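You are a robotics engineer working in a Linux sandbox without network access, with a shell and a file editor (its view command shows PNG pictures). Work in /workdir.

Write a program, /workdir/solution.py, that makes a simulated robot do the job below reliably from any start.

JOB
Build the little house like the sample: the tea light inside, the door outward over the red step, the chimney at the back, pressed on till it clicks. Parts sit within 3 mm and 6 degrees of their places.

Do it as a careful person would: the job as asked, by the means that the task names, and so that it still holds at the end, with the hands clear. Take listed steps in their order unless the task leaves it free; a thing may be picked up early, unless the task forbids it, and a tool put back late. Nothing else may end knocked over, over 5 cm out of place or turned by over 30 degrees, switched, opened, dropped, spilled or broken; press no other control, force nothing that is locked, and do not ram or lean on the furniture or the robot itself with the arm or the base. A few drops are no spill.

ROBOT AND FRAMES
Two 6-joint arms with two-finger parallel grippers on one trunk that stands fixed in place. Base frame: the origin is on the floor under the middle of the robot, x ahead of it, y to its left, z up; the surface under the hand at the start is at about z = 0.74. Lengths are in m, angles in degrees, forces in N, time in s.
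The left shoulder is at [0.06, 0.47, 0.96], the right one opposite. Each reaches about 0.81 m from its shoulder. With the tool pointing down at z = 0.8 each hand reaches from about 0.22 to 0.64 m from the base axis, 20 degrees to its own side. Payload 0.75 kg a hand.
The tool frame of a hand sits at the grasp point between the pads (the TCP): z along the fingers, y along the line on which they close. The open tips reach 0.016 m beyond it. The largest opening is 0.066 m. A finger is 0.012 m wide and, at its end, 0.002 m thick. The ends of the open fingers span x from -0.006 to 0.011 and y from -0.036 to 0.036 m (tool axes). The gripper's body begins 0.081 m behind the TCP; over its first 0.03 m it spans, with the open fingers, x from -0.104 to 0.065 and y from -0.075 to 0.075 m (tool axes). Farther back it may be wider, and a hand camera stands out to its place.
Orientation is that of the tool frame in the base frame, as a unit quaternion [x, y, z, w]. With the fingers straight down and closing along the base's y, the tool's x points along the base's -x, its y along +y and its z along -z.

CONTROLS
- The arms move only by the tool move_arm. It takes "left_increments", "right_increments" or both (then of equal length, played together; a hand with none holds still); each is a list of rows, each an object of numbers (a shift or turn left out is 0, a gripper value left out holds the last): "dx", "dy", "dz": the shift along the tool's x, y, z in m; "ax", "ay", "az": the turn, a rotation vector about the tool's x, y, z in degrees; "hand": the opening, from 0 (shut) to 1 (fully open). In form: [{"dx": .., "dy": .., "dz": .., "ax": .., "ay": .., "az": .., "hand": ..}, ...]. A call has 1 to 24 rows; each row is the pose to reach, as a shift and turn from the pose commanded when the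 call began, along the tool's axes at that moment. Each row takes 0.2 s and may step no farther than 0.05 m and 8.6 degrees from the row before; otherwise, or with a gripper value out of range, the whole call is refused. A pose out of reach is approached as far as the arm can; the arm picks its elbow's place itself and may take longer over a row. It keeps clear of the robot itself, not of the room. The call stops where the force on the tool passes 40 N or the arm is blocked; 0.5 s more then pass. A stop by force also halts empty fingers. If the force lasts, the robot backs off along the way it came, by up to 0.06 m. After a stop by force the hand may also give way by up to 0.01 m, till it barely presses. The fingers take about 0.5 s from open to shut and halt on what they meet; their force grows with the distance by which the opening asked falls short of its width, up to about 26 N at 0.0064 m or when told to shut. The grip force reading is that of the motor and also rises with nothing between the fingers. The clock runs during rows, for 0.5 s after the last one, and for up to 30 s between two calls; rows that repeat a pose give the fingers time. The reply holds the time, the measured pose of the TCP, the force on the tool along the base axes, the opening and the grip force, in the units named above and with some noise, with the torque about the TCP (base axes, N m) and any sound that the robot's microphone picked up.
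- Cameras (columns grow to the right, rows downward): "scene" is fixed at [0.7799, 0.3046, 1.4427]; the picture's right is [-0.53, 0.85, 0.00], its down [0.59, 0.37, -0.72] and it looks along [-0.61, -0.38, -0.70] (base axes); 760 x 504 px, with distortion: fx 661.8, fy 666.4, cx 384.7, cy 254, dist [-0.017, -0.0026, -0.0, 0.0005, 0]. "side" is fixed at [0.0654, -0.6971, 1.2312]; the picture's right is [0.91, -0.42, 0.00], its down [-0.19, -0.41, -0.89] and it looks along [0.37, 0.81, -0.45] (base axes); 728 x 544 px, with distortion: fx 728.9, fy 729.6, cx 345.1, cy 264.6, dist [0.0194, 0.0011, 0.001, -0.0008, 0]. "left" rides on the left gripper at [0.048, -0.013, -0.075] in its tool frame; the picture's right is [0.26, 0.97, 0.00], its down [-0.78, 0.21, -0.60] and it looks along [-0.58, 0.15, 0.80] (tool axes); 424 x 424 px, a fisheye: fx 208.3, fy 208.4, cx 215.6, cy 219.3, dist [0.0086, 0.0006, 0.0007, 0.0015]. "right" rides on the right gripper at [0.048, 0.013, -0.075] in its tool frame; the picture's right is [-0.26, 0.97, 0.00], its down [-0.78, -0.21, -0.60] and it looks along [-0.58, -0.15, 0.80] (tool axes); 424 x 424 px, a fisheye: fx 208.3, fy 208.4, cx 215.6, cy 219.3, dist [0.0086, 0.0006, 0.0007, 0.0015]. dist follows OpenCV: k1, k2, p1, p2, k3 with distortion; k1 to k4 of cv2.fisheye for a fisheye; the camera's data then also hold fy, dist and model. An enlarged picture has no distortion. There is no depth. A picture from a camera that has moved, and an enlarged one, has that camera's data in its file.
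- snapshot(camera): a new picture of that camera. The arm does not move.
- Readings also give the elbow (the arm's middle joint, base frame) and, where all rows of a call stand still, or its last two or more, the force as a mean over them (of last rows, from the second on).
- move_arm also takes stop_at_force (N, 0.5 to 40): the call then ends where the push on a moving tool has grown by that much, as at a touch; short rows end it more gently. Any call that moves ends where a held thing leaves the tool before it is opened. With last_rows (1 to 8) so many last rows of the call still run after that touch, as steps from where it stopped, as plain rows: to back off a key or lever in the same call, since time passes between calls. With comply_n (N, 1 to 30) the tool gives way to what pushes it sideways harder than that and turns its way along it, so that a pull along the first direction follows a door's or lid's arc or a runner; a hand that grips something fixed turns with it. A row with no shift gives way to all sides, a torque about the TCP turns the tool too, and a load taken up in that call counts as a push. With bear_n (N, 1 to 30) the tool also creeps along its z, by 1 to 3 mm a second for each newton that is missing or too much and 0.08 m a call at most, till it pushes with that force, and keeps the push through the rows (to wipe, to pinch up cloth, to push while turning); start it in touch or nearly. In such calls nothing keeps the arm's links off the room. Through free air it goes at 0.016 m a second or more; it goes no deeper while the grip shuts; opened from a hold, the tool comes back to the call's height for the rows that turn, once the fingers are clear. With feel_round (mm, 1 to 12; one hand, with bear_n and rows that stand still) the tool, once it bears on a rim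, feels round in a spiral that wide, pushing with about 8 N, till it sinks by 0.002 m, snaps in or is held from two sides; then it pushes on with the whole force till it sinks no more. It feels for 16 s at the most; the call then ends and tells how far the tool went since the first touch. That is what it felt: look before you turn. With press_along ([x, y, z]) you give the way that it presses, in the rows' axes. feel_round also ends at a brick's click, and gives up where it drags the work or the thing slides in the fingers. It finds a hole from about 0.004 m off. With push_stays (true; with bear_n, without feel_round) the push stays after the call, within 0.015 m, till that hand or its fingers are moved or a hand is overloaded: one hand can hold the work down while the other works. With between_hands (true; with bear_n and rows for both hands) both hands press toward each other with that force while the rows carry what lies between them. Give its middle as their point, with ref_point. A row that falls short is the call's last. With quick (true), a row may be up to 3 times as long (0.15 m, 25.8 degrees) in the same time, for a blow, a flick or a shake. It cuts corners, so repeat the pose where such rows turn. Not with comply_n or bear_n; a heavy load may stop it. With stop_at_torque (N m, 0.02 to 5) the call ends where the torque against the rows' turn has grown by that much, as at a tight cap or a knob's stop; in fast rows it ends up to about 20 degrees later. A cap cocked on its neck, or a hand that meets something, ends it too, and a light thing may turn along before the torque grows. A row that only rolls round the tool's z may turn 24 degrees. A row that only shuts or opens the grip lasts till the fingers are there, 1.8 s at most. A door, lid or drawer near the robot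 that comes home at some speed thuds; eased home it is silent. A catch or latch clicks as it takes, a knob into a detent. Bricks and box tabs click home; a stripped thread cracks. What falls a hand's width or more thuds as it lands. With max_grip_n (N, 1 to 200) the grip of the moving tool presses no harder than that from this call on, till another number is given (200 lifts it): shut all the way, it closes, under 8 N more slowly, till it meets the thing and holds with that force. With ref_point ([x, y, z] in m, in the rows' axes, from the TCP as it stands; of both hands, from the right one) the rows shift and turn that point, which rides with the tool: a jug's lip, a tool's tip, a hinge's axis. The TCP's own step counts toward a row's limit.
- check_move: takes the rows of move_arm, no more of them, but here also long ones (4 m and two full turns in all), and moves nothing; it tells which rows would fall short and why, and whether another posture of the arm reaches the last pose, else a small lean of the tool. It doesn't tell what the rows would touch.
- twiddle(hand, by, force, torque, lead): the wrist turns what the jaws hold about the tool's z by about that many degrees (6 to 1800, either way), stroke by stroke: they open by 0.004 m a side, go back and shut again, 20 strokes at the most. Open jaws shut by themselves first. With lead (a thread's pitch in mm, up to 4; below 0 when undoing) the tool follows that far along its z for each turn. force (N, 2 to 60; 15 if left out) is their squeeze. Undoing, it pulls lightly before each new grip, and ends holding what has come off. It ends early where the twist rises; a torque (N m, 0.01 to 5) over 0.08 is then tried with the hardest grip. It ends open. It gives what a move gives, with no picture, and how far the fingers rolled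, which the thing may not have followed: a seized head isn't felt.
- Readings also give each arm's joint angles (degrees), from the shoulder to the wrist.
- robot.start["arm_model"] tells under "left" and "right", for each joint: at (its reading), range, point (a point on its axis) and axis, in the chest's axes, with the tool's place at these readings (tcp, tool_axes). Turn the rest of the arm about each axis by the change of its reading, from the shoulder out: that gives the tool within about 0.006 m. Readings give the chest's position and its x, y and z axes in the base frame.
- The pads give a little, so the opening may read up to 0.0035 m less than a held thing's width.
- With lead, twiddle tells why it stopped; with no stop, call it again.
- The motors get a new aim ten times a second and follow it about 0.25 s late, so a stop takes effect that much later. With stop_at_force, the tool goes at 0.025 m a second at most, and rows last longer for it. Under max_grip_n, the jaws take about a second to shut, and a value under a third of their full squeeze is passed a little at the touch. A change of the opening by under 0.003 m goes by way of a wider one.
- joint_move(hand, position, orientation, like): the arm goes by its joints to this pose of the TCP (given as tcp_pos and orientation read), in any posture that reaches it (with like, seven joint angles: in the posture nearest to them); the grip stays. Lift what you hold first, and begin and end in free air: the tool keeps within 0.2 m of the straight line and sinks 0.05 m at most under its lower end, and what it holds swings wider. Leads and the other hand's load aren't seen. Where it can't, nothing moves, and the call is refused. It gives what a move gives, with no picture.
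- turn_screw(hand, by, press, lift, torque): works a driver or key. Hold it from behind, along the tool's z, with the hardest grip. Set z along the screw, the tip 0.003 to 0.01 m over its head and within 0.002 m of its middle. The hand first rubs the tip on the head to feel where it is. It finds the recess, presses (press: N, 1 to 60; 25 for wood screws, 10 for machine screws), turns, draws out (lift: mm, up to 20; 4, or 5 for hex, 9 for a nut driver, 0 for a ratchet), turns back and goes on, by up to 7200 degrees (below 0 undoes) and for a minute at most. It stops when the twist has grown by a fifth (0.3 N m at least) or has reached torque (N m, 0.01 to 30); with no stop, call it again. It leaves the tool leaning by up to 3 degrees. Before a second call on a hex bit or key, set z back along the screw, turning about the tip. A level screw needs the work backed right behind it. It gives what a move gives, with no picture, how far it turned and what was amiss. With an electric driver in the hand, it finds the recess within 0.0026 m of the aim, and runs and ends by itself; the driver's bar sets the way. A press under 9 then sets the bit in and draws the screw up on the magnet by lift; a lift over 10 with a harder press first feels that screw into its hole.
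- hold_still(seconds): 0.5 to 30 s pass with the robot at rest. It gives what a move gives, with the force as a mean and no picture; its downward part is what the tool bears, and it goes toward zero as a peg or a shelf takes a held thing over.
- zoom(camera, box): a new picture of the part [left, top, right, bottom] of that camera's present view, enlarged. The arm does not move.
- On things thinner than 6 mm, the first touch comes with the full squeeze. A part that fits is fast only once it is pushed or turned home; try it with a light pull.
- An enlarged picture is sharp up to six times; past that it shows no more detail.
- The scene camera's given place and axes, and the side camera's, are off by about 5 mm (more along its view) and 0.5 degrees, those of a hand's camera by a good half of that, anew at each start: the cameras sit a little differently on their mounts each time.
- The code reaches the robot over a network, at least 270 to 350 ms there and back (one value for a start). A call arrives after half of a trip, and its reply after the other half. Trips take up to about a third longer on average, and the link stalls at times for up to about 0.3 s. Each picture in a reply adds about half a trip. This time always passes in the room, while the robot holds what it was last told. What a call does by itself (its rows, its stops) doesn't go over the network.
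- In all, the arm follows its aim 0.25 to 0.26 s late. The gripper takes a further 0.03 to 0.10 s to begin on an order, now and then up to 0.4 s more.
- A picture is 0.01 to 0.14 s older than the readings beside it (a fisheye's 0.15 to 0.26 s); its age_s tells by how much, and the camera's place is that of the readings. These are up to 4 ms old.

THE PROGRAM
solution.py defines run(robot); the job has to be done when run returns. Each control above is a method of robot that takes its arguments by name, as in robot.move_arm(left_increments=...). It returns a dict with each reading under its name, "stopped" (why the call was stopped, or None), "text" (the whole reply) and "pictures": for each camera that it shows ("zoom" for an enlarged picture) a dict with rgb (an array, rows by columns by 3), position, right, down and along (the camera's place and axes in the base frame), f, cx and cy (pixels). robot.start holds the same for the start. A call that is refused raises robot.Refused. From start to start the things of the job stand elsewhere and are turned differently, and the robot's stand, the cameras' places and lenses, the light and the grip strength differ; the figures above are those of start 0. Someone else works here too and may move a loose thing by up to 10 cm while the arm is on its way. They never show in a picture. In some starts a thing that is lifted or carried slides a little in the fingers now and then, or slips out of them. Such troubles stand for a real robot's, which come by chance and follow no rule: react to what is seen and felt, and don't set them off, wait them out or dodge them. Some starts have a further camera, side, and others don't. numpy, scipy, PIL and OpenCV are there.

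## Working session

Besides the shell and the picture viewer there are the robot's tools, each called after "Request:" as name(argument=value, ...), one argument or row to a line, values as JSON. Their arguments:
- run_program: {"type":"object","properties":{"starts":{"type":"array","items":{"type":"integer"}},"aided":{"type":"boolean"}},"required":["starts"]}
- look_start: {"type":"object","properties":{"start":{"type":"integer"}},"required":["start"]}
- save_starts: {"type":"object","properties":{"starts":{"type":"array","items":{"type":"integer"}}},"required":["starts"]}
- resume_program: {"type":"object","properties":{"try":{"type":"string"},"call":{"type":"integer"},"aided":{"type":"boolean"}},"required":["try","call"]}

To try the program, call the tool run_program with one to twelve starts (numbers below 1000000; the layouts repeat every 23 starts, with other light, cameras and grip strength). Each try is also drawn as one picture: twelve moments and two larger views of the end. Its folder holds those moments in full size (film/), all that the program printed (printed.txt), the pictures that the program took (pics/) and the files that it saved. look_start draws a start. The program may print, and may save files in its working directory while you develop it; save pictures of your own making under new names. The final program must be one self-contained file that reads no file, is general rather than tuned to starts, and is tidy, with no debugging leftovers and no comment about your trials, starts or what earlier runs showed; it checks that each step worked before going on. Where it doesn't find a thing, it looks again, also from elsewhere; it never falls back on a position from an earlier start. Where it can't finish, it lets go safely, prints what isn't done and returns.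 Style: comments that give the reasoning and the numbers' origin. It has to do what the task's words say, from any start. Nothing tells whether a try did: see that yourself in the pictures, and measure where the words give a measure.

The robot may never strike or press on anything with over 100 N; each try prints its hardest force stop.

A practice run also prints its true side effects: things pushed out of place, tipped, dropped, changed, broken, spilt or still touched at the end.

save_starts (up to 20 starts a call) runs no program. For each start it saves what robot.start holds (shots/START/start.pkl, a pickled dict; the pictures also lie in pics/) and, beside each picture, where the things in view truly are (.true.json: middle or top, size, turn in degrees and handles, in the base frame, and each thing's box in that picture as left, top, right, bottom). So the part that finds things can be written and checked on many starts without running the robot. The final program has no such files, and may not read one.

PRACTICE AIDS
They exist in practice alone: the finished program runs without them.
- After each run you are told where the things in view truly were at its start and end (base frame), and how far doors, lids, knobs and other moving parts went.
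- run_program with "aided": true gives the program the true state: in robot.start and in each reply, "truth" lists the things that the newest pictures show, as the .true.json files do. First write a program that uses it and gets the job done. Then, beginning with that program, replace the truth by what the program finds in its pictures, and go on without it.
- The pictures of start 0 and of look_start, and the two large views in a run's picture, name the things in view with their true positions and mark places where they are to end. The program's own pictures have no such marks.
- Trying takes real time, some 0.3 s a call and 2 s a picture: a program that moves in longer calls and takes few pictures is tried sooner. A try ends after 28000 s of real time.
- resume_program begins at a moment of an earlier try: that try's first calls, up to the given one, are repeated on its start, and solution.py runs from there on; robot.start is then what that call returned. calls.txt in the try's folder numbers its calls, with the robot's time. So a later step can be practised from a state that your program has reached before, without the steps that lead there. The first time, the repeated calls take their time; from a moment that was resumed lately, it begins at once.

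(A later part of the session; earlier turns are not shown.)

View /workdir/dev/m.png

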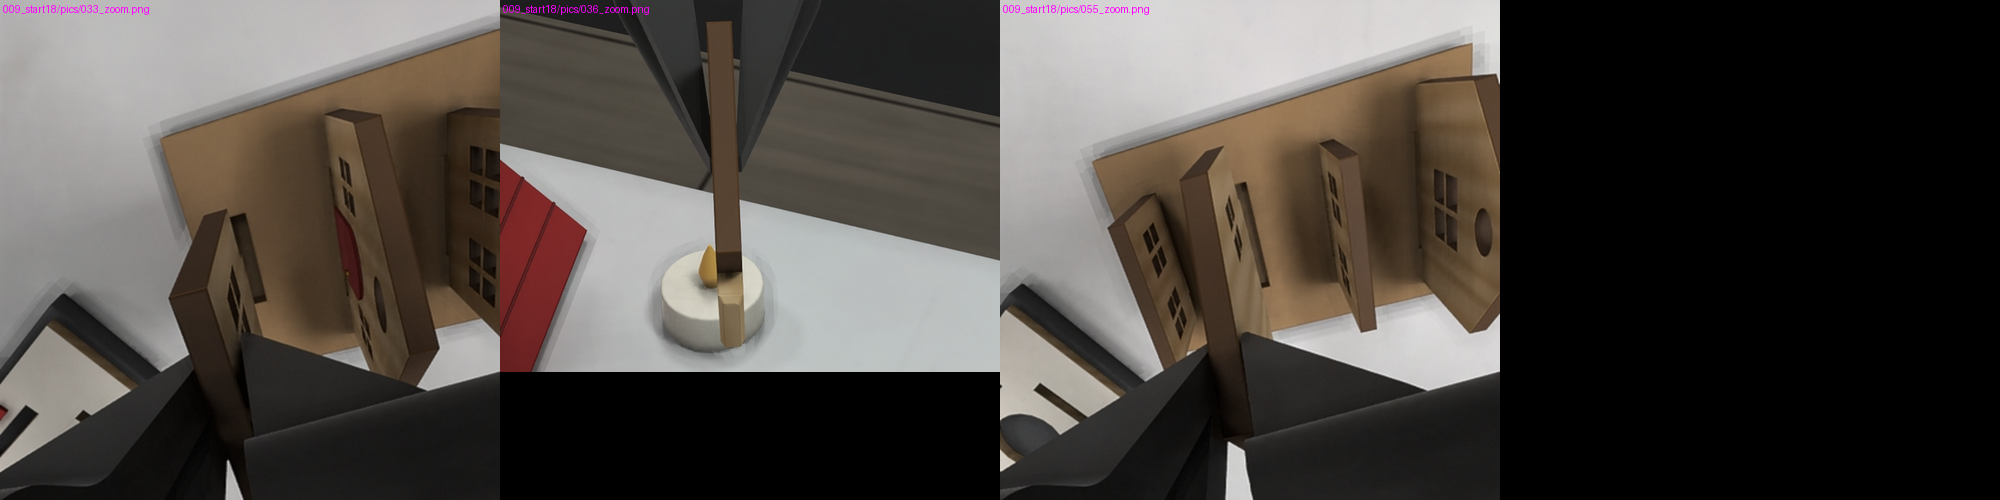

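```bash
cd /workdir && ls -la . src dev && cat build.py && cat src/10_geometry.py src/20_shapes.py
```

```text
.:
total 72
drwxr-xr-x  8 agent agent  4096 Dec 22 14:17 .
drwxr-xr-x 22 root  root   4096 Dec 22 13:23 ..
-rw-r--r--  1 agent agent   224 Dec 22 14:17 build.py
drwxr-xr-x  2 agent agent  4096 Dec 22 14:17 dev
drwxr-xr-x  2 agent agent  4096 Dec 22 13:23 pics
drwxr-xr-x 13 agent agent  4096 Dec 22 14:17 runs
drwxr-xr-x 42 agent agent  4096 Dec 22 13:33 shots
-rw-r--r--  1 agent agent 33307 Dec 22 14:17 solution.py
drwxr-xr-x  2 agent agent  4096 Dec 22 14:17 src
drwxr-xr-x  3 agent agent  4096 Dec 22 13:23 start0

dev:
total 996
drwxr-xr-x 2 agent agent   4096 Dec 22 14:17 .
drwxr-xr-x 8 agent agent   4096 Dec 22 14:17 ..
-rw-r--r-- 1 agent agent   1085 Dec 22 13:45 a1.py
-rw-r--r-- 1 agent agent    604 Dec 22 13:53 a2.py
-rw-r--r-- 1 agent agent    879 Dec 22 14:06 a3.py
-rw-r--r-- 1 agent agent   2640 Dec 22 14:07 a4.py
-rw-r--r-- 1 agent agent    813 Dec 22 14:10 a5.py
-rw-r--r-- 1 agent agent   1523 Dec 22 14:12 a6.py
-rw-r--r-- 1 agent agent   1457 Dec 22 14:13 a7.py
-rw-r--r-- 1 agent agent   1833 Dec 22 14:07 dims.py
-rw-r--r-- 1 agent agent   1523 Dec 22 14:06 dv.py
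-rw-r--r-- 1 agent agent 168637 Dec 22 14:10 kin.pkl
-rw-r--r-- 1 agent agent   1690 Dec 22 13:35 lib0.py
-rw-r--r-- 1 agent agent   3715 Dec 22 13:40 lib1.py
-rw-r--r-- 1 agent agent 736858 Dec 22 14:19 m.png
-rw-r--r-- 1 agent agent    612 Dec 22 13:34 mont.py
-rw-r--r-- 1 agent agent   1205 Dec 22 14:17 rec.py
-rw-r--r-- 1 agent agent   1557 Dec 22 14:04 rect.py
-rw-r--r-- 1 agent agent    756 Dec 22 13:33 summ.py
-rw-r--r-- 1 agent agent  29318 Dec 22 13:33 summ.txt
-rw-r--r-- 1 agent agent   1128 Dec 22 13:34 summ2.py
-rw-r--r-- 1 agent agent   2885 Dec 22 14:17 x1.py

src:
total 44
drwxr-xr-x 2 agent agent  4096 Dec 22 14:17 .
drwxr-xr-x 8 agent agent  4096 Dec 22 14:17 ..
-rw-r--r-- 1 agent agent  1717 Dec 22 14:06 10_geometry.py
-rw-r--r-- 1 agent agent  5261 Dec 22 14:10 20_shapes.py
-rw-r--r-- 1 agent agent 14729 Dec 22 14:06 30_vision.py
-rw-r--r-- 1 agent agent  7508 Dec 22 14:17 40_arm.py
import glob,sys
s=''.join(open(f).read() for f in sorted(glob.glob('/workdir/src/*.py')))
for f in sys.argv[1:]: s+='\n'+open(f).read()
open('/workdir/solution.py','w').write(s.rstrip()+'\n')
compile(s,'solution.py','exec')
import cv2
import numpy as np
from scipy.optimize import least_squares
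from scipy.spatial import ConvexHull
from scipy.spatial.transform import Rotation

# ----------------------------------------------------------------------------------------------
# Geometry. Lengths are in mm and angles in degrees; a pose is a 4 x 4 matrix.
# ----------------------------------------------------------------------------------------------

TABLE_Z = 740.0
UP = np.array([0.0, 0.0, 1.0])
inv, norm = np.linalg.inv, np.linalg.norm


def shift(x=0.0, y=0.0, z=0.0):
    pose = np.eye(4)
    pose[:3, 3] = x, y, z
    return pose


def turn(axis, angle):
    i, j = {"x": (1, 2), "y": (2, 0), "z": (0, 1)}[axis]
    pose = np.eye(4)
    pose[i, i] = pose[j, j] = np.cos(np.radians(angle))
    pose[j, i] = np.sin(np.radians(angle))
    pose[i, j] = -pose[j, i]
    return pose


def from_six(six):
    """The pose with this shift and rotation vector."""
    pose = shift(*six[:3])
    pose[:3, :3] = cv2.Rodrigues(np.radians(np.asarray(six[3:], float)))[0]
    return pose


def to_six(pose):
    return np.r_[pose[:3, 3], Rotation.from_matrix(pose[:3, :3]).as_rotvec(degrees=True)]


def apply(pose, points):
    return np.asarray(points, float) @ pose[:3, :3].T + pose[:3, 3]


def unit(vectors):
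    return vectors / np.maximum(norm(vectors, axis=-1, keepdims=True), 1e-12)


def wrap(angle):
    return (angle + 180.0) % 360.0 - 180.0


def bearing(vector):
    return np.degrees(np.arctan2(vector[1], vector[0]))


def yaw_of(pose):
    return bearing(pose[:, 0])


def tilt_of(pose):
    return np.degrees(np.arccos(np.clip(pose[2, 2], -1, 1)))


def on_table(x, y, yaw=0.0):
    return shift(x, y, TABLE_Z) @ turn("z", yaw)


# ----------------------------------------------------------------------------------------------
# Shapes of the things, as convex solids with a material on each face. The sizes were measured in
# enlarged pictures. Every part of the house has its front towards its own -y.
# ----------------------------------------------------------------------------------------------

TABLE, WHITE, DARK, RED, WOOD, BURNT, AMBER, HOLE, UNKNOWN = range(9)


class Solid:
    """The convex hull of some corners. Faces square to `cap_axis` may have another material."""

    def __init__(self, corners, material, cap_axis=None, cap_material=None, smooth=False):
        self.corners = np.asarray(corners, float)
        hull = ConvexHull(self.corners)
        _, first, face = np.unique(hull.equations.round(4) + 0.0, axis=0, return_index=True,
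                                   return_inverse=True)
        self.planes = hull.equations[first]
        self.materials = np.full(len(first), material)
        if cap_axis is not None:
            self.materials[np.abs(self.planes[:, cap_axis]) > 0.999] = cap_material
        self.edges = [self.corners[np.intersect1d(hull.simplices[i], hull.simplices[j])]
                      for i, others in enumerate(hull.neighbors) for j in others
                      if i < j and face[i] != face[j]]
        self.centre = self.corners.mean(0)
        self.radius = norm(self.corners - self.centre, axis=1).max()


def prism(outline, axis, low, high, material, cap_material=None):
    corners = [np.insert(np.asarray(p, float), axis, h) for p in outline for h in (low, high)]
    return Solid(corners, material, None if cap_material is None else axis, cap_material)


def oblong(a, b, width, height):
    return [(a + i * width / 2, b + j * height / 2) for i in (-1, 1) for j in (-1, 1)]


def circle(a, b, radius, sides=24):
    angles = np.arange(sides) * 2 * np.pi / sides
    return [(a + radius * np.cos(t), b + radius * np.sin(t)) for t in angles]


def lathe(profile, material, y=0.0, sides=24):
    """A round solid about an upright axis, from (height, radius) pairs."""
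    return Solid([(*p, z) for z, r in profile for p in circle(0, y, r, sides)], material)


class Shape:
    """A rigid thing, with points about 2 mm apart along all its edges."""

    def __init__(self, solids, spacing=2.0):
        self.solids = solids
        self.corners = np.vstack([s.corners for s in solids])
        self.middle = (self.corners.min(0) + self.corners.max(0)) / 2
        points, tangents = [], []
        for a, b in (edge for solid in solids for edge in solid.edges):
            count = max(1, int(norm(b - a) / spacing))
            points += [a + (b - a) * (i + 0.5) / count for i in range(count)]
            tangents += [unit(b - a)] * count
        self.points, self.tangents = np.array(points), np.array(tangents)


PLATE_TOP = 26.0    # top of the base's white plate over the table
TAB = 8.0           # depth of the tabs, the slots and the tea light's recess
HOLDER_TOP = 16.0
RIDGE_TOP = 64.0    # over the roof's eaves
PEG_Y = 28.0


def wall_shape(outline, tab_width, windows, extras=()):
    """Laser-cut plywood, 6 mm thick: pale faces and burnt edges. The origin is over the tab."""
    return Shape([prism(outline, 1, -3, 3, BURNT, WOOD),
                  prism(oblong(0, -TAB / 2, tab_width, TAB), 1, -3, 3, BURNT, WOOD),
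                  *[prism(window, 1, -3.02, 3.02, UNKNOWN) for window in windows], *extras])


GABLE_OUTLINE = [(-38, 0), (38, 0), (38, 60), (0, 98), (-38, 60)]
SIDE_WALL = wall_shape(oblong(0, 29.5, 57, 59), 32, [oblong(x, 30.5, 17, 23) for x in (-13.5, 13.5)])
WINDOW_GABLE = wall_shape(GABLE_OUTLINE, 44, [circle(0, 70, 7, 8), oblong(0, 33, 22, 24)])
DOOR_GABLE = wall_shape(GABLE_OUTLINE, 44,
                        [circle(0, 70, 7, 8), oblong(-22, 36, 13, 20), oblong(22, 36, 13, 20)],
                        [prism(circle(0, 33, 11, 16) + [(-11, 1), (11, 1)], 1, -3.6, -2.9, RED)])
BASE = Shape([prism(oblong(0, 0, 129.6, 103.6), 2, 0.4, PLATE_TOP - TAB - 0.4, DARK),
              prism(oblong(0, 0, 122, 96), 2, PLATE_TOP - TAB, PLATE_TOP, WOOD, WHITE),
              prism(oblong(0, -43, 30, 8), 2, PLATE_TOP, PLATE_TOP + 3, RED),
              *[prism(cut, 2, PLATE_TOP, PLATE_TOP + 0.02, HOLE)
                for cut in (circle(0, 0, 19.1), oblong(0, 32, 44.7, 6.6), oblong(0, -32, 44.7, 6.6),
                            oblong(35, 0, 6.6, 32.7), oblong(-35, 0, 6.6, 32.7))]])
HOLDER = Shape([prism(oblong(0, 0, 150, 90), 2, 0, HOLDER_TOP, WOOD)])
ROOF = Shape([*[prism([(0, 46), (0, 53.07), (s * 49.54, 3.54), (s * 46, 0)], 1, -46, 46, RED)
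                for s in (-1, 1)],
              prism(oblong(0, RIDGE_TOP - 8, 13, 16), 1, -46.02, 46.02, WHITE),
              lathe([(RIDGE_TOP, 2.9), (RIDGE_TOP + 9, 2.9), (RIDGE_TOP + 11, 1.7)], WOOD, PEG_Y, 16)])
CHIMNEY = Shape([lathe([(0, 8), (19, 8)], DARK), lathe([(19, 9.5), (24, 9.5)], DARK)], 1.0)
TEA_LIGHT = Shape([lathe([(0, 18.5), (18, 18.5)], WHITE, sides=48),
                   lathe([(18, 2.5), (23, 4.5), (29, 3), (36, 0.3)], AMBER, sides=16)], 1.0)


class Body:
    """A shape at a pose in the room."""

    def __init__(self, name, shape, pose):
        self.name, self.shape, self.pose = name, shape, pose
```

```bash
cd /workdir && cat src/30_vision.py src/40_arm.py
```

```text
# ----------------------------------------------------------------------------------------------
# Vision: the shapes' edges are fitted to the edges in a picture.
# ----------------------------------------------------------------------------------------------

# Each material's mean and spread in (log brightness, log red/green, log green/blue), relative to
# the white table in the same picture, which takes out the exposure and the colour cast.
COLOURS = np.array([[(-0.10, 0.00, 0.00), (0.28, 0.05, 0.06)],     # TABLE
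                    [(-0.02, 0.02, 0.07), (0.28, 0.05, 0.07)],     # WHITE
                    [(-1.50, 0.00, 0.00), (0.38, 0.12, 0.14)],     # DARK
                    [(-0.95, 1.05, -0.05), (0.50, 0.30, 0.20)],    # RED
                    [(-0.75, 0.25, 0.40), (0.55, 0.10, 0.14)],     # WOOD
                    [(-1.10, 0.31, 0.24), (0.45, 0.11, 0.10)],     # BURNT
                    [(-0.40, 0.30, 0.70), (0.40, 0.12, 0.22)],     # AMBER
                    [(-1.50, 0.10, 0.15), (0.50, 0.18, 0.28)]], np.float32)  # HOLE


class View:
    """A picture with its lens and the pose of its camera."""

    def __init__(self, picture, pose=None):
        self.rgb = np.asarray(picture["rgb"], np.float32)
        self.size = np.array(self.rgb.shape[1::-1])
        self.focal = np.array([picture["f"], picture.get("fy", picture["f"])])
        self.centre = np.array([picture["cx"], picture["cy"]])
        self.lens, self.dist = picture.get("model"), picture.get("dist")
        self.stated_pose = shift(*np.asarray(picture["position"]) * 1000)
        axes = np.transpose([picture[k] for k in ("right", "down", "along")])
        self.stated_pose[:3, :3] = Rotation.from_matrix(axes).as_matrix()
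        self.pose = self.stated_pose if pose is None else pose
        coarse = cv2.blur(self.rgb, (3, 3))[::4, ::4].reshape(-1, 3)
        pale = coarse.min(1)
        self.white = np.maximum(np.median(coarse[pale >= 0.8 * np.percentile(pale, 97)], axis=0), 20)

    def pixels(self, points):
        """Where points in the camera's frame lie in the picture."""
        x, z = points[..., :2], points[..., 2:]
        if self.lens == "fisheye":
            off = np.maximum(norm(x, axis=-1, keepdims=True), 1e-9)
            angle = np.arctan2(off, z)
            x = x / off * angle * np.polyval([*self.dist[3::-1], 1], angle ** 2)
        else:
            x = x / np.maximum(z, 1e-3)
            if self.dist is not None:
                k1, k2, p1, p2, k3 = self.dist
                r2 = np.minimum((x ** 2).sum(-1, keepdims=True), 1.5)
                skew = np.array([p2, p1])
                x = x * (np.polyval([k3, k2, k1, 1], r2) + 2 * (x @ skew)[..., None]) + r2 * skew
        return x * self.focal + self.centre

    def project(self, points):
        return self.pixels(apply(inv(self.pose), points))

    def rays(self, pixels):
        """Directions in the room of these pixels (the lens is undone by iteration)."""
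        x = (pixels - self.centre) / self.focal
        for _ in range(5):
            off = np.maximum(norm(x, axis=-1, keepdims=True), 1e-9)
            if self.lens == "fisheye":
                ray = np.concatenate([x / off * np.sin(off), np.cos(off)], -1)
            else:
                ray = np.concatenate([x, np.ones_like(off)], -1)
            x = x + (pixels - self.pixels(ray)) / self.focal
        return unit(ray) @ self.pose[:3, :3].T

    def shows(self, pixels, margin=4):
        inside = ((pixels > margin) & (pixels < self.size - 1 - margin)).all(-1)
        if self.lens == "fisheye":      # black beyond the image circle
            inside &= norm(pixels - self.centre, axis=-1) < 0.52 * self.size[0] - margin
        return inside

    def likeness(self, rgb, material):
        """0 to 1: how well these colours suit the material(s)."""
        logs = np.log(np.maximum(rgb, 0) / self.white + 0.06) - np.log(1.06)
        features = np.stack([logs.mean(-1), logs[..., 0] - logs[..., 1], logs[..., 1] - logs[..., 2]], -1)
        misfit = (((features - COLOURS[material, 0]) / COLOURS[material, 1]) ** 2).sum(-1)
        return 1 / (1 + (misfit / 7) ** 3)


def sample(image, pixels):
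    maps = np.clip(pixels, -1e4, 1e4).astype(np.float32)
    return cv2.remap(image, maps[..., 0], maps[..., 1], cv2.INTER_LINEAR, borderMode=cv2.BORDER_REPLICATE)


def cast(origin, rays, bodies):
    """For each ray the distance, the material, the body's index and the normal of the first hit."""
    depth, normal = np.full(len(rays), np.inf), np.zeros((len(rays), 3))
    material, owner = np.full(len(rays), TABLE), np.full(len(rays), -1)
    for index, body in enumerate(bodies):
        start, along = apply(inv(body.pose), origin), rays @ body.pose[:3, :3]
        for solid in body.shape.solids:
            to_centre = solid.centre - start
            near = np.flatnonzero(to_centre @ to_centre - (along @ to_centre) ** 2 < solid.radius ** 2)
            rate = along[near] @ solid.planes[:, :3].T + 1e-12
            reach = -(solid.planes[:, :3] @ start + solid.planes[:, 3]) / rate
            entries = np.where(rate < 0, reach, -np.inf)
            face, enter = entries.argmax(1), entries.max(1)
            hit = (enter > 0) & (enter < np.where(rate > 0, reach, np.inf).min(1)) & (enter < depth[near])
            near, face = near[hit], face[hit]
            depth[near], material[near], owner[near] = enter[hit], solid.materials[face], index
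            normal[near] = solid.planes[face, :3] @ body.pose[:3, :3].T
    return depth, material, owner, normal


class Outline:
    """The points on the bodies' edges that should show in a view, with the material on each side."""

    def __init__(self, view, bodies, others=()):
        eye, everything = view.pose[:3, 3], [*bodies, *others]
        owner = np.concatenate([np.full(len(b.shape.points), i) for i, b in enumerate(bodies)])
        local = np.vstack([b.shape.points for b in bodies])
        points = np.vstack([apply(b.pose, b.shape.points) for b in bodies])
        tangents = np.vstack([b.shape.tangents @ b.pose[:3, :3].T for b in bodies])
        distance = norm(points - eye, axis=1)
        across = np.cross(unit(points - eye), tangents)
        keep = np.flatnonzero(view.shows(view.project(points)) & (norm(across, axis=1) > 0.03))
        owner, local, points, tangents = owner[keep], local[keep], points[keep], tangents[keep]
        distance, across = distance[keep], unit(across[keep])

        # Rays just beside an edge tell whether it is hidden and what lies on either side. Those
        # 2 pixels away must find the same, or the two sides would blur into a third material.
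        hits = [cast(eye, unit(points + side * 0.01 * across - eye), everything) for side in (-1, 1)]
        (depth_a, a, owner_a, normal_a), (depth_b, b, owner_b, normal_b) = hits
        good = (np.abs(np.minimum(depth_a, depth_b) - distance) < 0.6) & (np.maximum(a, b) < UNKNOWN)
        apart = (owner_a != owner_b) | ((normal_a * normal_b).sum(1) < 0.3)
        good &= (a != b) | ((a == WHITE) & apart)
        step = (2 * distance / view.focal[0])[:, None] * across
        for side, material in ((-1, a), (1, b)):
            rays = unit(points[good] + side * step[good] - eye)
            good[good] = cast(eye, rays, everything)[1] == material[good]

        # Edges that point at the camera crowd into few pixels: keep one point for each.
        pixels = view.project(points)
        keep = np.flatnonzero(good)
        keep = keep[np.unique((pixels[keep] / 2).round(), axis=0, return_index=True)[1]]
        self.owner, self.local, self.pixels = owner[keep], local[keep], pixels[keep]
        self.materials = np.c_[a[keep], b[keep]]
        self.along = unit(view.project(points[keep] + 0.05 * tangents[keep]) - self.pixels)
        self.normal = self.along[:, ::-1] * (1, -1)
        outward = view.project(points[keep] + 0.05 * across[keep]) - self.pixels
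        self.normal *= np.sign((self.normal * outward).sum(1, keepdims=True))

    def edges(self, view, reach):
        """The steps in colour across each point: (offsets in pixels, how well each one suits)."""
        offsets = np.arange(-reach - 3, reach + 3.1, 0.5)
        line = self.pixels[:, None] + offsets[:, None] * self.normal[:, None]
        colours = sum(sample(view.rgb, line + k * self.along[:, None]) for k in (-1, 0, 1)) / 3
        colours = cv2.GaussianBlur(colours, (7, 1), 1.2)
        slope = norm((colours[:, 7:-3] - colours[:, 3:-7]) / view.white, axis=-1)
        before, here, after = slope[:, :-2], slope[:, 1:-1], slope[:, 2:]
        a, b = self.materials[:, :1], self.materials[:, 1:]
        suits = view.likeness(colours[:, 1:-11], a) * view.likeness(colours[:, 11:-1], b)
        contrast = 0.05 + 0.35 * np.abs(np.exp(COLOURS[a, 0, 0]) - np.exp(COLOURS[b, 0, 0]))
        suits = suits * here ** 2 / (here ** 2 + contrast ** 2) * ((here > before) & (here >= after))
        exact = offsets[6:-6] + 0.25 * (before - after) / np.minimum(before + after - 2 * here, -1e-6)
        best = np.argsort(-suits, axis=1)[:, :4]
        return np.take_along_axis(exact, best, 1), np.take_along_axis(suits, best, 1)


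class Play:
    """Some bodies may be off together by about `spread` (3 shifts, 3 turns) in a given frame."""

    def __init__(self, bodies, frame, spread):
        self.bodies, self.frame, self.spread = bodies, frame.copy(), np.array(spread, float)
        self.used = np.zeros(6)     # in units of the spread


def pixel_rates(view, outline, bodies, plays):
    """How the outline's points move in the picture for each spread of each play: (N, 2, 6 P)."""
    points = np.zeros_like(outline.local)
    for i, body in enumerate(bodies):
        points[outline.owner == i] = apply(body.pose, outline.local[outline.owner == i])
    pixels = view.project(points)
    lens = np.stack([(view.project(points + 0.05 * e) - pixels) / 0.05 for e in np.eye(3)], -1)
    rates = []
    for play in plays:
        moved = np.isin(outline.owner, [i for i, b in enumerate(bodies) if b in play.bodies])
        axes = play.frame[:3, :3].T
        motion = np.stack([np.broadcast_to(axis, points.shape) for axis in axes]
                          + [np.radians(np.cross(axis, points - play.frame[:3, 3])) for axis in axes], -1)
        rates.append(lens @ motion * play.spread * moved[:, None, None])
    return pixels, np.concatenate(rates, -1)


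def use_play(plays, steps):
    for i, (play, step) in enumerate(zip(plays, steps.reshape(-1, 6))):
        motion = play.frame @ from_six(step * play.spread) @ inv(play.frame)
        play.used += step
        for body in play.bodies:
            body.pose = motion @ body.pose
        for inner in plays[i:]:
            if all(body in play.bodies for body in inner.bodies):
                inner.frame = motion @ inner.frame


def rough_fit(view, bodies, plays, others=(), rounds=2):
    """Brings the bodies within a few pixels by trying many poses, narrowing round the best ones."""
    random = np.random.default_rng(0)
    small = cv2.resize(view.rgb, None, fx=0.5, fy=0.5, interpolation=cv2.INTER_AREA)
    maps = np.array([view.likeness(small, m) for m in range(UNKNOWN)], np.float32)
    for narrowing in range(rounds):
        outline = Outline(view, bodies, others)
        telling = np.flatnonzero(outline.materials.max(1) > WHITE)
        if len(telling) < 8:
            return
        chosen = random.permutation(telling)[:160]
        pixels, rates = (x[chosen] for x in pixel_rates(view, outline, bodies, plays))
        (a, b), normal = outline.materials[chosen].T, outline.normal[chosen]
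        mean, root = np.zeros(rates.shape[2]), np.eye(rates.shape[2]) * 1.2 * 0.4 ** narrowing
        used = np.concatenate([play.used for play in plays])
        for count in (3000, 1000, 600, 600, 600, 600):
            wander = np.sqrt(((rates @ root) ** 2).sum((1, 2)).mean())
            blur = np.clip(wander / 12, 0.6, 2.5)
            soft = np.array([cv2.GaussianBlur(m, None, blur) for m in maps])
            tries = mean + random.normal(size=(count, len(mean))) @ root.T
            places = (pixels + (tries @ rates.reshape(-1, len(mean)).T).reshape(count, -1, 2)) / 2
            sides = []
            for side, this, that in ((-1, a, b), (1, b, a)):
                at = places + side * (blur + 0.5) * normal + 0.25
                x, y = (np.clip(at[..., k], 0, small.shape[1 - k] - 1).astype(int) for k in (0, 1))
                sides.append(np.maximum(soft[this, y, x] - 0.5 * soft[that, y, x], 0))
            score = np.sqrt(sides[0] * sides[1]).mean(1) - 0.002 * ((tries + used) ** 2).sum(1)
            best = tries[np.argsort(-score)[:25]]
            weights = np.geomspace(1, 0.1, len(best))
            mean = np.average(best, axis=0, weights=weights)
            root = np.linalg.cholesky(np.cov(best.T, aweights=weights) + 0.03 * root @ root.T)
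        use_play(plays, mean)


class Fit:
    """Moves the bodies within their plays until their edges lie on the picture's."""

    def __init__(self, view, bodies, plays, others=(), reaches=(10, 5, 3)):
        self.bodies = bodies
        for reach in reaches:
            self.outline = outline = Outline(view, bodies, others)
            self.found = np.zeros(len(outline.owner))
            if len(outline.owner) < 6:
                return
            offsets, suits = outline.edges(view, reach)
            rows = np.arange(len(offsets))
            for width in np.geomspace(reach / 2, max(reach / 6, 0.6), 5):
                pixels, rates = pixel_rates(view, outline, bodies, plays)
                rates = np.einsum("ni,nik->nk", outline.normal, rates)
                gaps = offsets - ((pixels - outline.pixels) * outline.normal).sum(1, keepdims=True)
                weights = suits / (1 + (gaps / width) ** 2 / 2) ** 2
                pick = weights.argmax(1)
                gap, suit = gaps[rows, pick], suits[rows, pick]
                # Neighbouring points err alike, so each counts as if it were twice as far off.
                weight = weights[rows, pick] / (2 * width) ** 2
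                used = np.concatenate([play.used for play in plays])
                information = rates.T @ (rates * weight[:, None]) + np.eye(len(used))
                use_play(plays, np.linalg.solve(information, rates.T @ (weight * gap) - used))
            self.gap = gap
            self.found = np.minimum(suit / 0.3, 1) * (np.abs(gap) < 1.5)

    def support(self, *bodies):
        """(share of the expected edge points that were found, how many were found)."""
        mine = np.isin(self.outline.owner, [self.bodies.index(b) for b in bodies or self.bodies])
        return self.found[mine].sum() / max(mine.sum(), 1), self.found[mine].sum()


# ----------------------------------------------------------------------------------------------
# The arms.
# ----------------------------------------------------------------------------------------------

DOWN = turn("y", 180)                           # fingers down, closing along y
UPPER_ARM, UPPER_ARM_BEND = 305.85, 11.227      # link sizes, from the robot's arm model
FOREARM, HAND = 300.0, 199.8
OPENING = 66.0
# Friction holds each joint until its aim leads by about this much (measured by slow sweeps).
FRICTION = np.array([0.24, 0.65, 0.48, 0.13, 0.10, 0.40])


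class Trouble(Exception):
    """A step did not work out as planned."""


class Arm:
    """One arm. `pose` and all goals are true poses, as far as `offsets` have been found."""

    def __init__(self, robot, side):
        self.robot, self.side, self.sign = robot, side, -1 if side == "left" else 1
        self.shoulder = np.array([60.0, -470.0 * self.sign, 960.0])
        self.offsets = np.zeros(6)      # true joint angles minus their readings
        self.trim = np.zeros(6)         # how far the joints come to rest beyond aim and sag
        self.held = None                # the body in the fingers
        self.hold = None                # its pose in the tool's frame
        self.sounds = ""
        self.read(robot.start)
        self.aim = self.forward(self.readings - self.sag(self.readings))
        self.lead = np.zeros(6)
        self.goal = self.joints
        self.stated_eye = inv(self.pose) @ View(robot.start["pictures"][side]).stated_pose
        self.eye = self.stated_eye      # the hand camera in the tool's frame

    def forward(self, joints):
        waist, shoulder, elbow, roll, pitch, spin = joints
        return (shift(*self.shoulder) @ turn("z", self.sign * waist)
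                @ turn("y", shoulder + UPPER_ARM_BEND) @ shift(z=UPPER_ARM)
                @ turn("y", elbow - UPPER_ARM_BEND) @ shift(z=FOREARM)
                @ turn("z", self.sign * roll) @ turn("y", pitch) @ turn("z", self.sign * spin) @ shift(z=HAND))

    def inverse(self, pose):
        """Joint angles (elbow up) for a pose or an array of poses; a straight arm if too far."""
        wrist = pose[..., :3, 3] - HAND * pose[..., :3, 2] - self.shoulder
        x, y, z = np.moveaxis(wrist, -1, 0)
        span = np.clip(norm(wrist, axis=-1), 50, UPPER_ARM + FOREARM - 0.01)
        waist = np.arctan2(y, x)
        upper = np.arctan2(np.hypot(x, y), z) - np.arccos(
            (UPPER_ARM ** 2 + span ** 2 - FOREARM ** 2) / (2 * UPPER_ARM * span))
        bend = np.arccos((span ** 2 - UPPER_ARM ** 2 - FOREARM ** 2) / (2 * UPPER_ARM * FOREARM))
        cw, sw, cf, sf = np.cos(waist), np.sin(waist), np.cos(upper + bend), np.sin(upper + bend)
        forearm = np.array([[cw * cf, sw * cf, -sf], [-sw, cw, 0 * cw], [cw * sf, sw * sf, cf]])
        m = np.moveaxis(forearm, (0, 1), (-2, -1)) @ pose[..., :3, :3]
        angles = np.stack([self.sign * waist, upper, bend, self.sign * np.arctan2(m[..., 1, 2], m[..., 0, 2]),
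                           np.arccos(np.clip(m[..., 2, 2], -1, 1)),
                           self.sign * np.arctan2(m[..., 2, 1], -m[..., 2, 0])], -1)
        return np.degrees(angles) + (0, -UPPER_ARM_BEND, UPPER_ARM_BEND, 0, 0, 0)

    def margin(self, pose):
        """Degrees left to the nearest joint limit, straight elbow or straight wrist."""
        joints = self.inverse(pose)
        low, high = (-60, -60, 20, -170, 10, -175), (110, 70, 150, 170, 126, 175)
        return np.minimum(joints - low, high - joints).min(-1)

    @staticmethod
    def sag(joints):
        """How far gravity bends shoulder and elbow beyond their aims (fitted to readings)."""
        upper, fore = np.sin(np.radians([joints[1] + UPPER_ARM_BEND, joints[1] + joints[2]]))
        return np.array([0, 0.75 * upper + 0.1 * fore, 0.6 * fore, 0, 0, 0])

    def read(self, reply):
        """Takes the joint angles, sharpened by the TCP's position, which is read more finely."""
        joints = np.delete(reply[self.side + "_joint angles"], 2)
        position = self.forward(joints)[:3, 3]
        rates = np.transpose([self.forward(joints + 0.01 * e)[:3, 3] - position for e in np.eye(6)]) / 0.01
        missing = np.array(reply[self.side + "_tcp_pos"]) * 1000 - position
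        self.readings = joints + rates.T @ np.linalg.solve(rates @ rates.T + 6 * np.eye(3), missing)
        self.width = reply[self.side + "_grip_width"] * 1000
        self.force = np.array(reply.get(self.side + "_mean force", reply[self.side + "_wrist_force"]))
        if self.held:
            self.held.pose = self.pose @ self.hold

    @property
    def joints(self):
        return self.readings + self.offsets

    @property
    def pose(self):
        return self.forward(self.joints)

    def send(self, aims, width=None, **options):
        """Plays joint aims, one a row. Rows count from the last aim, so that is kept track of."""
        for first in range(0, len(aims), 24):
            poses = [self.forward(q - self.offsets - self.trim - self.sag(q)) for q in aims[first:first + 24]]
            rows = [dict(zip(("dx", "dy", "dz", "ax", "ay", "az"),
                             (to_six(inv(self.aim) @ pose) / (1e3, 1e3, 1e3, 1, 1, 1)).tolist())) for pose in poses]
            if width is not None:
                rows[0]["hand"] = float(np.clip(width / OPENING, 0, 1))
            reply = self.robot.move_arm(**{self.side + "_increments": rows}, **options)
            self.read(reply)
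            self.aim = poses[-1]
            if reply["stopped"]:
                self.aim = self.forward(self.readings - self.sag(self.readings))
                self.goal, self.trim, self.lead = self.joints, np.zeros(6), np.zeros(6)
                raise Trouble(f"the {self.side} arm stopped: {reply['stopped']}")

    def follow(self, goals, width=None, **options):
        """Goes through joint goals, each joint's aim leading by its friction in the way it turns."""
        aims = []
        for goal in goals:
            self.lead = np.clip(self.lead + 6 * (goal - self.goal), -FRICTION, FRICTION)
            self.goal = goal
            aims.append(goal + self.lead)
        self.send(aims, width, **options)

    def line(self, start, end, step):
        """Joint goals along a straight line, at most `step` mm and 6.5 degrees apart."""
        six = to_six(inv(start) @ end)
        count = int(max(norm(six[:3]) / step, norm(six[3:]) / 6.5)) + 1
        return [self.inverse(start @ from_six(six * (i + 1) / count)) for i in range(count)]

    def move(self, *poses, step=20.0, width=None, rest=0):
        """Straight lines through the poses; `rest` more rows let the arm come to a stand."""
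        goals, start = [], self.forward(self.goal)
        for pose in poses:
            if self.margin(pose) < 0:
                raise Trouble(f"the {self.side} arm does not reach there")
            goals += self.line(start, pose, step)
            start = pose
        self.follow(goals + goals[-1:] * rest, width)

    def settle(self, rows=12):
        """A fading shake of the aims, mostly too small to move the joints, frees them from friction."""
        shake = FRICTION * (1.6, -1.5, 1.6, 3, 3, 1.8)
        self.lead = np.zeros(6)
        self.send([self.goal + shake * (-1) ** i * size for i, size in enumerate([*np.linspace(1, 0.45, rows - 1), 0])])
        self.trim += 0.7 * (self.joints - self.goal)

    def grip(self, width, **options):
        self.send([self.goal + self.lead] * 2, width, **options)
```

```bash
cd /workdir && cat dev/dv.py dev/rec.py dev/x1.py dev/mont.py
```

```text
import glob,pickle,time,sys,json
for _f in sorted(glob.glob('/workdir/src/*.py')): exec(compile(open(_f).read(),_f,'exec'))
np.set_printoptions(linewidth=200,suppress=True,precision=2)
def draw(view,fit=None,k=1.5,text='',outl=None):
    im=cv2.resize(view.rgb.astype('u1'),None,fx=k,fy=k,interpolation=cv2.INTER_CUBIC)
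    o=fit.outline if fit is not None else outl
    if o is not None:
        for i,p in enumerate(o.pixels):
            c=(0,255,0) if fit is None or fit.found[i]>.5 else (255,0,255)
            x,y=((p+.5)*k-.5).round().astype(int)
            im[max(y,0):y+1+(k>=1.5),max(x,0):x+1+(k>=1.5)]=c
    cv2.putText(im,text,(3,14),0,.45,(0,0,0),3);cv2.putText(im,text,(3,14),0,.45,(255,255,0),1)
    return im
def sheet(ims,cols=3,W=640,out='/workdir/dev/m.png'):
    ims=[cv2.resize(i,(W,int(i.shape[0]*W/i.shape[1])),interpolation=cv2.INTER_AREA) for i in ims];H=max(i.shape[0] for i in ims)
    m=np.zeros((H*((len(ims)+cols-1)//cols),W*cols,3),'u1')
    for k,i in enumerate(ims): m[k//cols*H:k//cols*H+i.shape[0],k%cols*W:k%cols*W+W]=i
    cv2.imwrite(out,m[...,::-1])
SH={'house base':BASE,'battery tea light':TEA_LIGHT,'door gable':DOOR_GABLE,'window gable':WINDOW_GABLE,'side wall':SIDE_WALL,'house roof':ROOF,'chimney':CHIMNEY,'parts holder':HOLDER}
def truth_bodies(tr):
    o=[]
    for t in tr:
        if t['name'] in SH:
            s=SH[t['name']];o.append(Body(t['name'],s,shift(*np.array(t['centre'][:2])*1000,t['foot_top_z'][0]*1000-s.corners[:,2].min())@turn('z',t['yaw'])))
    return o
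import pickle as _pk, time as _tm, traceback as _tb
np.set_printoptions(linewidth=200,suppress=True,precision=2)
class Rec:
    """Records every call."""
    def __init__(s,r): s._r=r;s.start=r.start;s.Refused=r.Refused;s.log=[('start',{},r.start)];s.last=r.start
    def __getattr__(s,n):
        def f(**k):
            o=getattr(s._r,n)(**k);s.log.append((n,k,o));s.last=o
            extra={a:b for a,b in o.items() if not a.startswith(('left','right','chest','text','pictures','truth','time_s','taken')) and 'times;' not in a and b is not None}
            if extra: print('   !',len(s.log)-1,n,extra)
            return o
        return f
    def note(s,**k): s.log[-1][1].update({'_'+a:b for a,b in k.items()})
    def save(s): _pk.dump(s.log,open('log.pkl','wb'))
SH={'house base':BASE,'battery tea light':TEA_LIGHT,'door gable':DOOR_GABLE,'window gable':WINDOW_GABLE,'side wall':SIDE_WALL,'house roof':ROOF,'chimney':CHIMNEY,'parts holder':HOLDER}
def truth_bodies(tr):
    o=[]
    for t in tr:
        if t['name'] in SH:
            s=SH[t['name']];o.append(Body(t['name'],s,shift(*np.array(t['centre'][:2])*1000,t['foot_top_z'][0]*1000-s.corners[:,2].min())@turn('z',t['yaw'])))
    return o
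def zoomat(robot,cam,pts,pose=None):
    v=View(robot.start['pictures'][cam],pose);p=v.project(np.array(pts));b=np.r_[np.maximum(p.min(0),0),np.minimum(p.max(0),v.size)]
    return View(robot.zoom(camera=cam,box=[int(x) for x in b])['pictures']['zoom'],pose)
def ball(c,r): return [c+s*r*e for s in(-1,1) for e in np.eye(3)]
def run(robot):
  robot=Rec(robot)
  try:
    R=Arm(robot,'right');L=Arm(robot,'left')
    L.move(shift(300,330,1050)@DOWN,step=35)
    cam=View(robot.start['pictures']['side']).pose[:3,3];p=np.array([450,-130,1000.]);d=unit(p-cam);h=unit(np.cross(d,UP));z=np.cross(d,h)
    def frame(x,z):
        T=shift(*p);T[:3,:3]=np.c_[x,np.cross(z,x),z];return T
    def show(tag,off=-40,r=85):
        zoomat(robot,'side',ball(apply(R.pose,[0,0,off]),r));robot.note(tag=tag,pose=R.pose,width=R.width)
    R.move(frame(d,z),rest=1,step=35);show('x');R.grip(20);show('x20')
    R.move(frame(-h,z),rest=1);show('y')
    R.move(shift(560,-300,800+150)@DOWN,shift(590,-300,790)@DOWN,step=35)
    for w in (66,40,20,0):
        R.grip(w);robot.zoom(camera='right',box=[110,130,320,300]);robot.note(tag='fing',pose=R.pose,width=R.width)
    R.move(shift(560,-300,950)@DOWN,step=35)
    B=truth_bodies(robot.start['truth']);g=lambda n:[b for b in B if b.name==n][-1]
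    for n,gr,w in [('side wall',shift(z=52),24),('door gable',shift(z=90),24),('house roof',shift(z=66)@turn('z',90),35),('battery tea light',shift(z=24)@turn('z',35),55),('chimney',shift(z=24)@turn('z',89),40)]:
        b=g(n);G=gr@DOWN
        R.move(shift(*b.pose[:2,3],960)@shift(*-(b.pose@G)[:3,3])@b.pose@G,b.pose@shift(z=40)@G,width=w,rest=1,step=35)
        bs=[x for x in B if x.name.split()[-1] in('gable','wall','holder')] if n in('side wall','door gable') else [b]
        v=View(robot.snapshot(camera='right')['pictures']['right']);pl=[Play(bs,v.pose,[4,4,4,1.5,1.5,1.5])];p0=b.pose.copy()
        rough_fit(v,bs,pl);f=Fit(v,bs,pl);print(n,f.support(),to_six(inv(p0)@b.pose))
        R.move(b.pose@shift(z=25)@G);R.settle();R.move(b.pose@G,step=5,rest=1);print('  at',to_six(inv(b.pose@G)@R.pose),R.trim)
        R.grip(0);print('  w',R.width,R.force)
        R.move(b.pose@shift(z=15)@G,step=4);R.move(b.pose@shift(z=60)@G)
        robot.zoom(camera='right',box=[130,70,300,240]);robot.note(tag='held '+n,pose=R.pose,width=R.width)
        up=shift(z=1000-R.pose[2,3])@R.pose
        R.move(up,frame(d,z)@turn('y',-25),step=35,rest=1);show(n,25,60 if n not in('chimney','battery tea light') else 35)
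        if n in('house roof','chimney'): R.move(frame(d,z)@turn('y',-65),rest=1);show(n,25,60 if n!='chimney' else 30)
        R.move(up,b.pose@shift(z=15)@G,step=35);R.settle();R.move(b.pose@G,step=3,rest=1);print('  back',to_six(inv(b.pose@G)@R.pose),R.force)
        R.settle();print('  back',to_six(inv(b.pose@G)@R.pose),R.force)
        R.grip(w);R.move(up,step=35)
  finally: robot.save()
import sys
from PIL import Image, ImageDraw
def mont(files,out,cols=3,W=640):
    ims=[Image.open(f).convert('RGB') for f in files]
    H=max(int(i.size[1]*W/i.size[0]) for i in ims)
    rows=(len(ims)+cols-1)//cols
    m=Image.new('RGB',(W*cols,H*rows))
    for k,(i,f) in enumerate(zip(ims,files)):
        j=i.resize((W,int(i.size[1]*W/i.size[0])),Image.LANCZOS)
        ImageDraw.Draw(j).text((3,3),'/'.join(f.split('/')[-3:]),fill=(255,0,255))
        m.paste(j,((k%cols)*W,(k//cols)*H))
    m.save(out)
if __name__=='__main__':
    mont(sys.argv[3:],'/workdir/dev/m.png',int(sys.argv[1]),int(sys.argv[2]))
```

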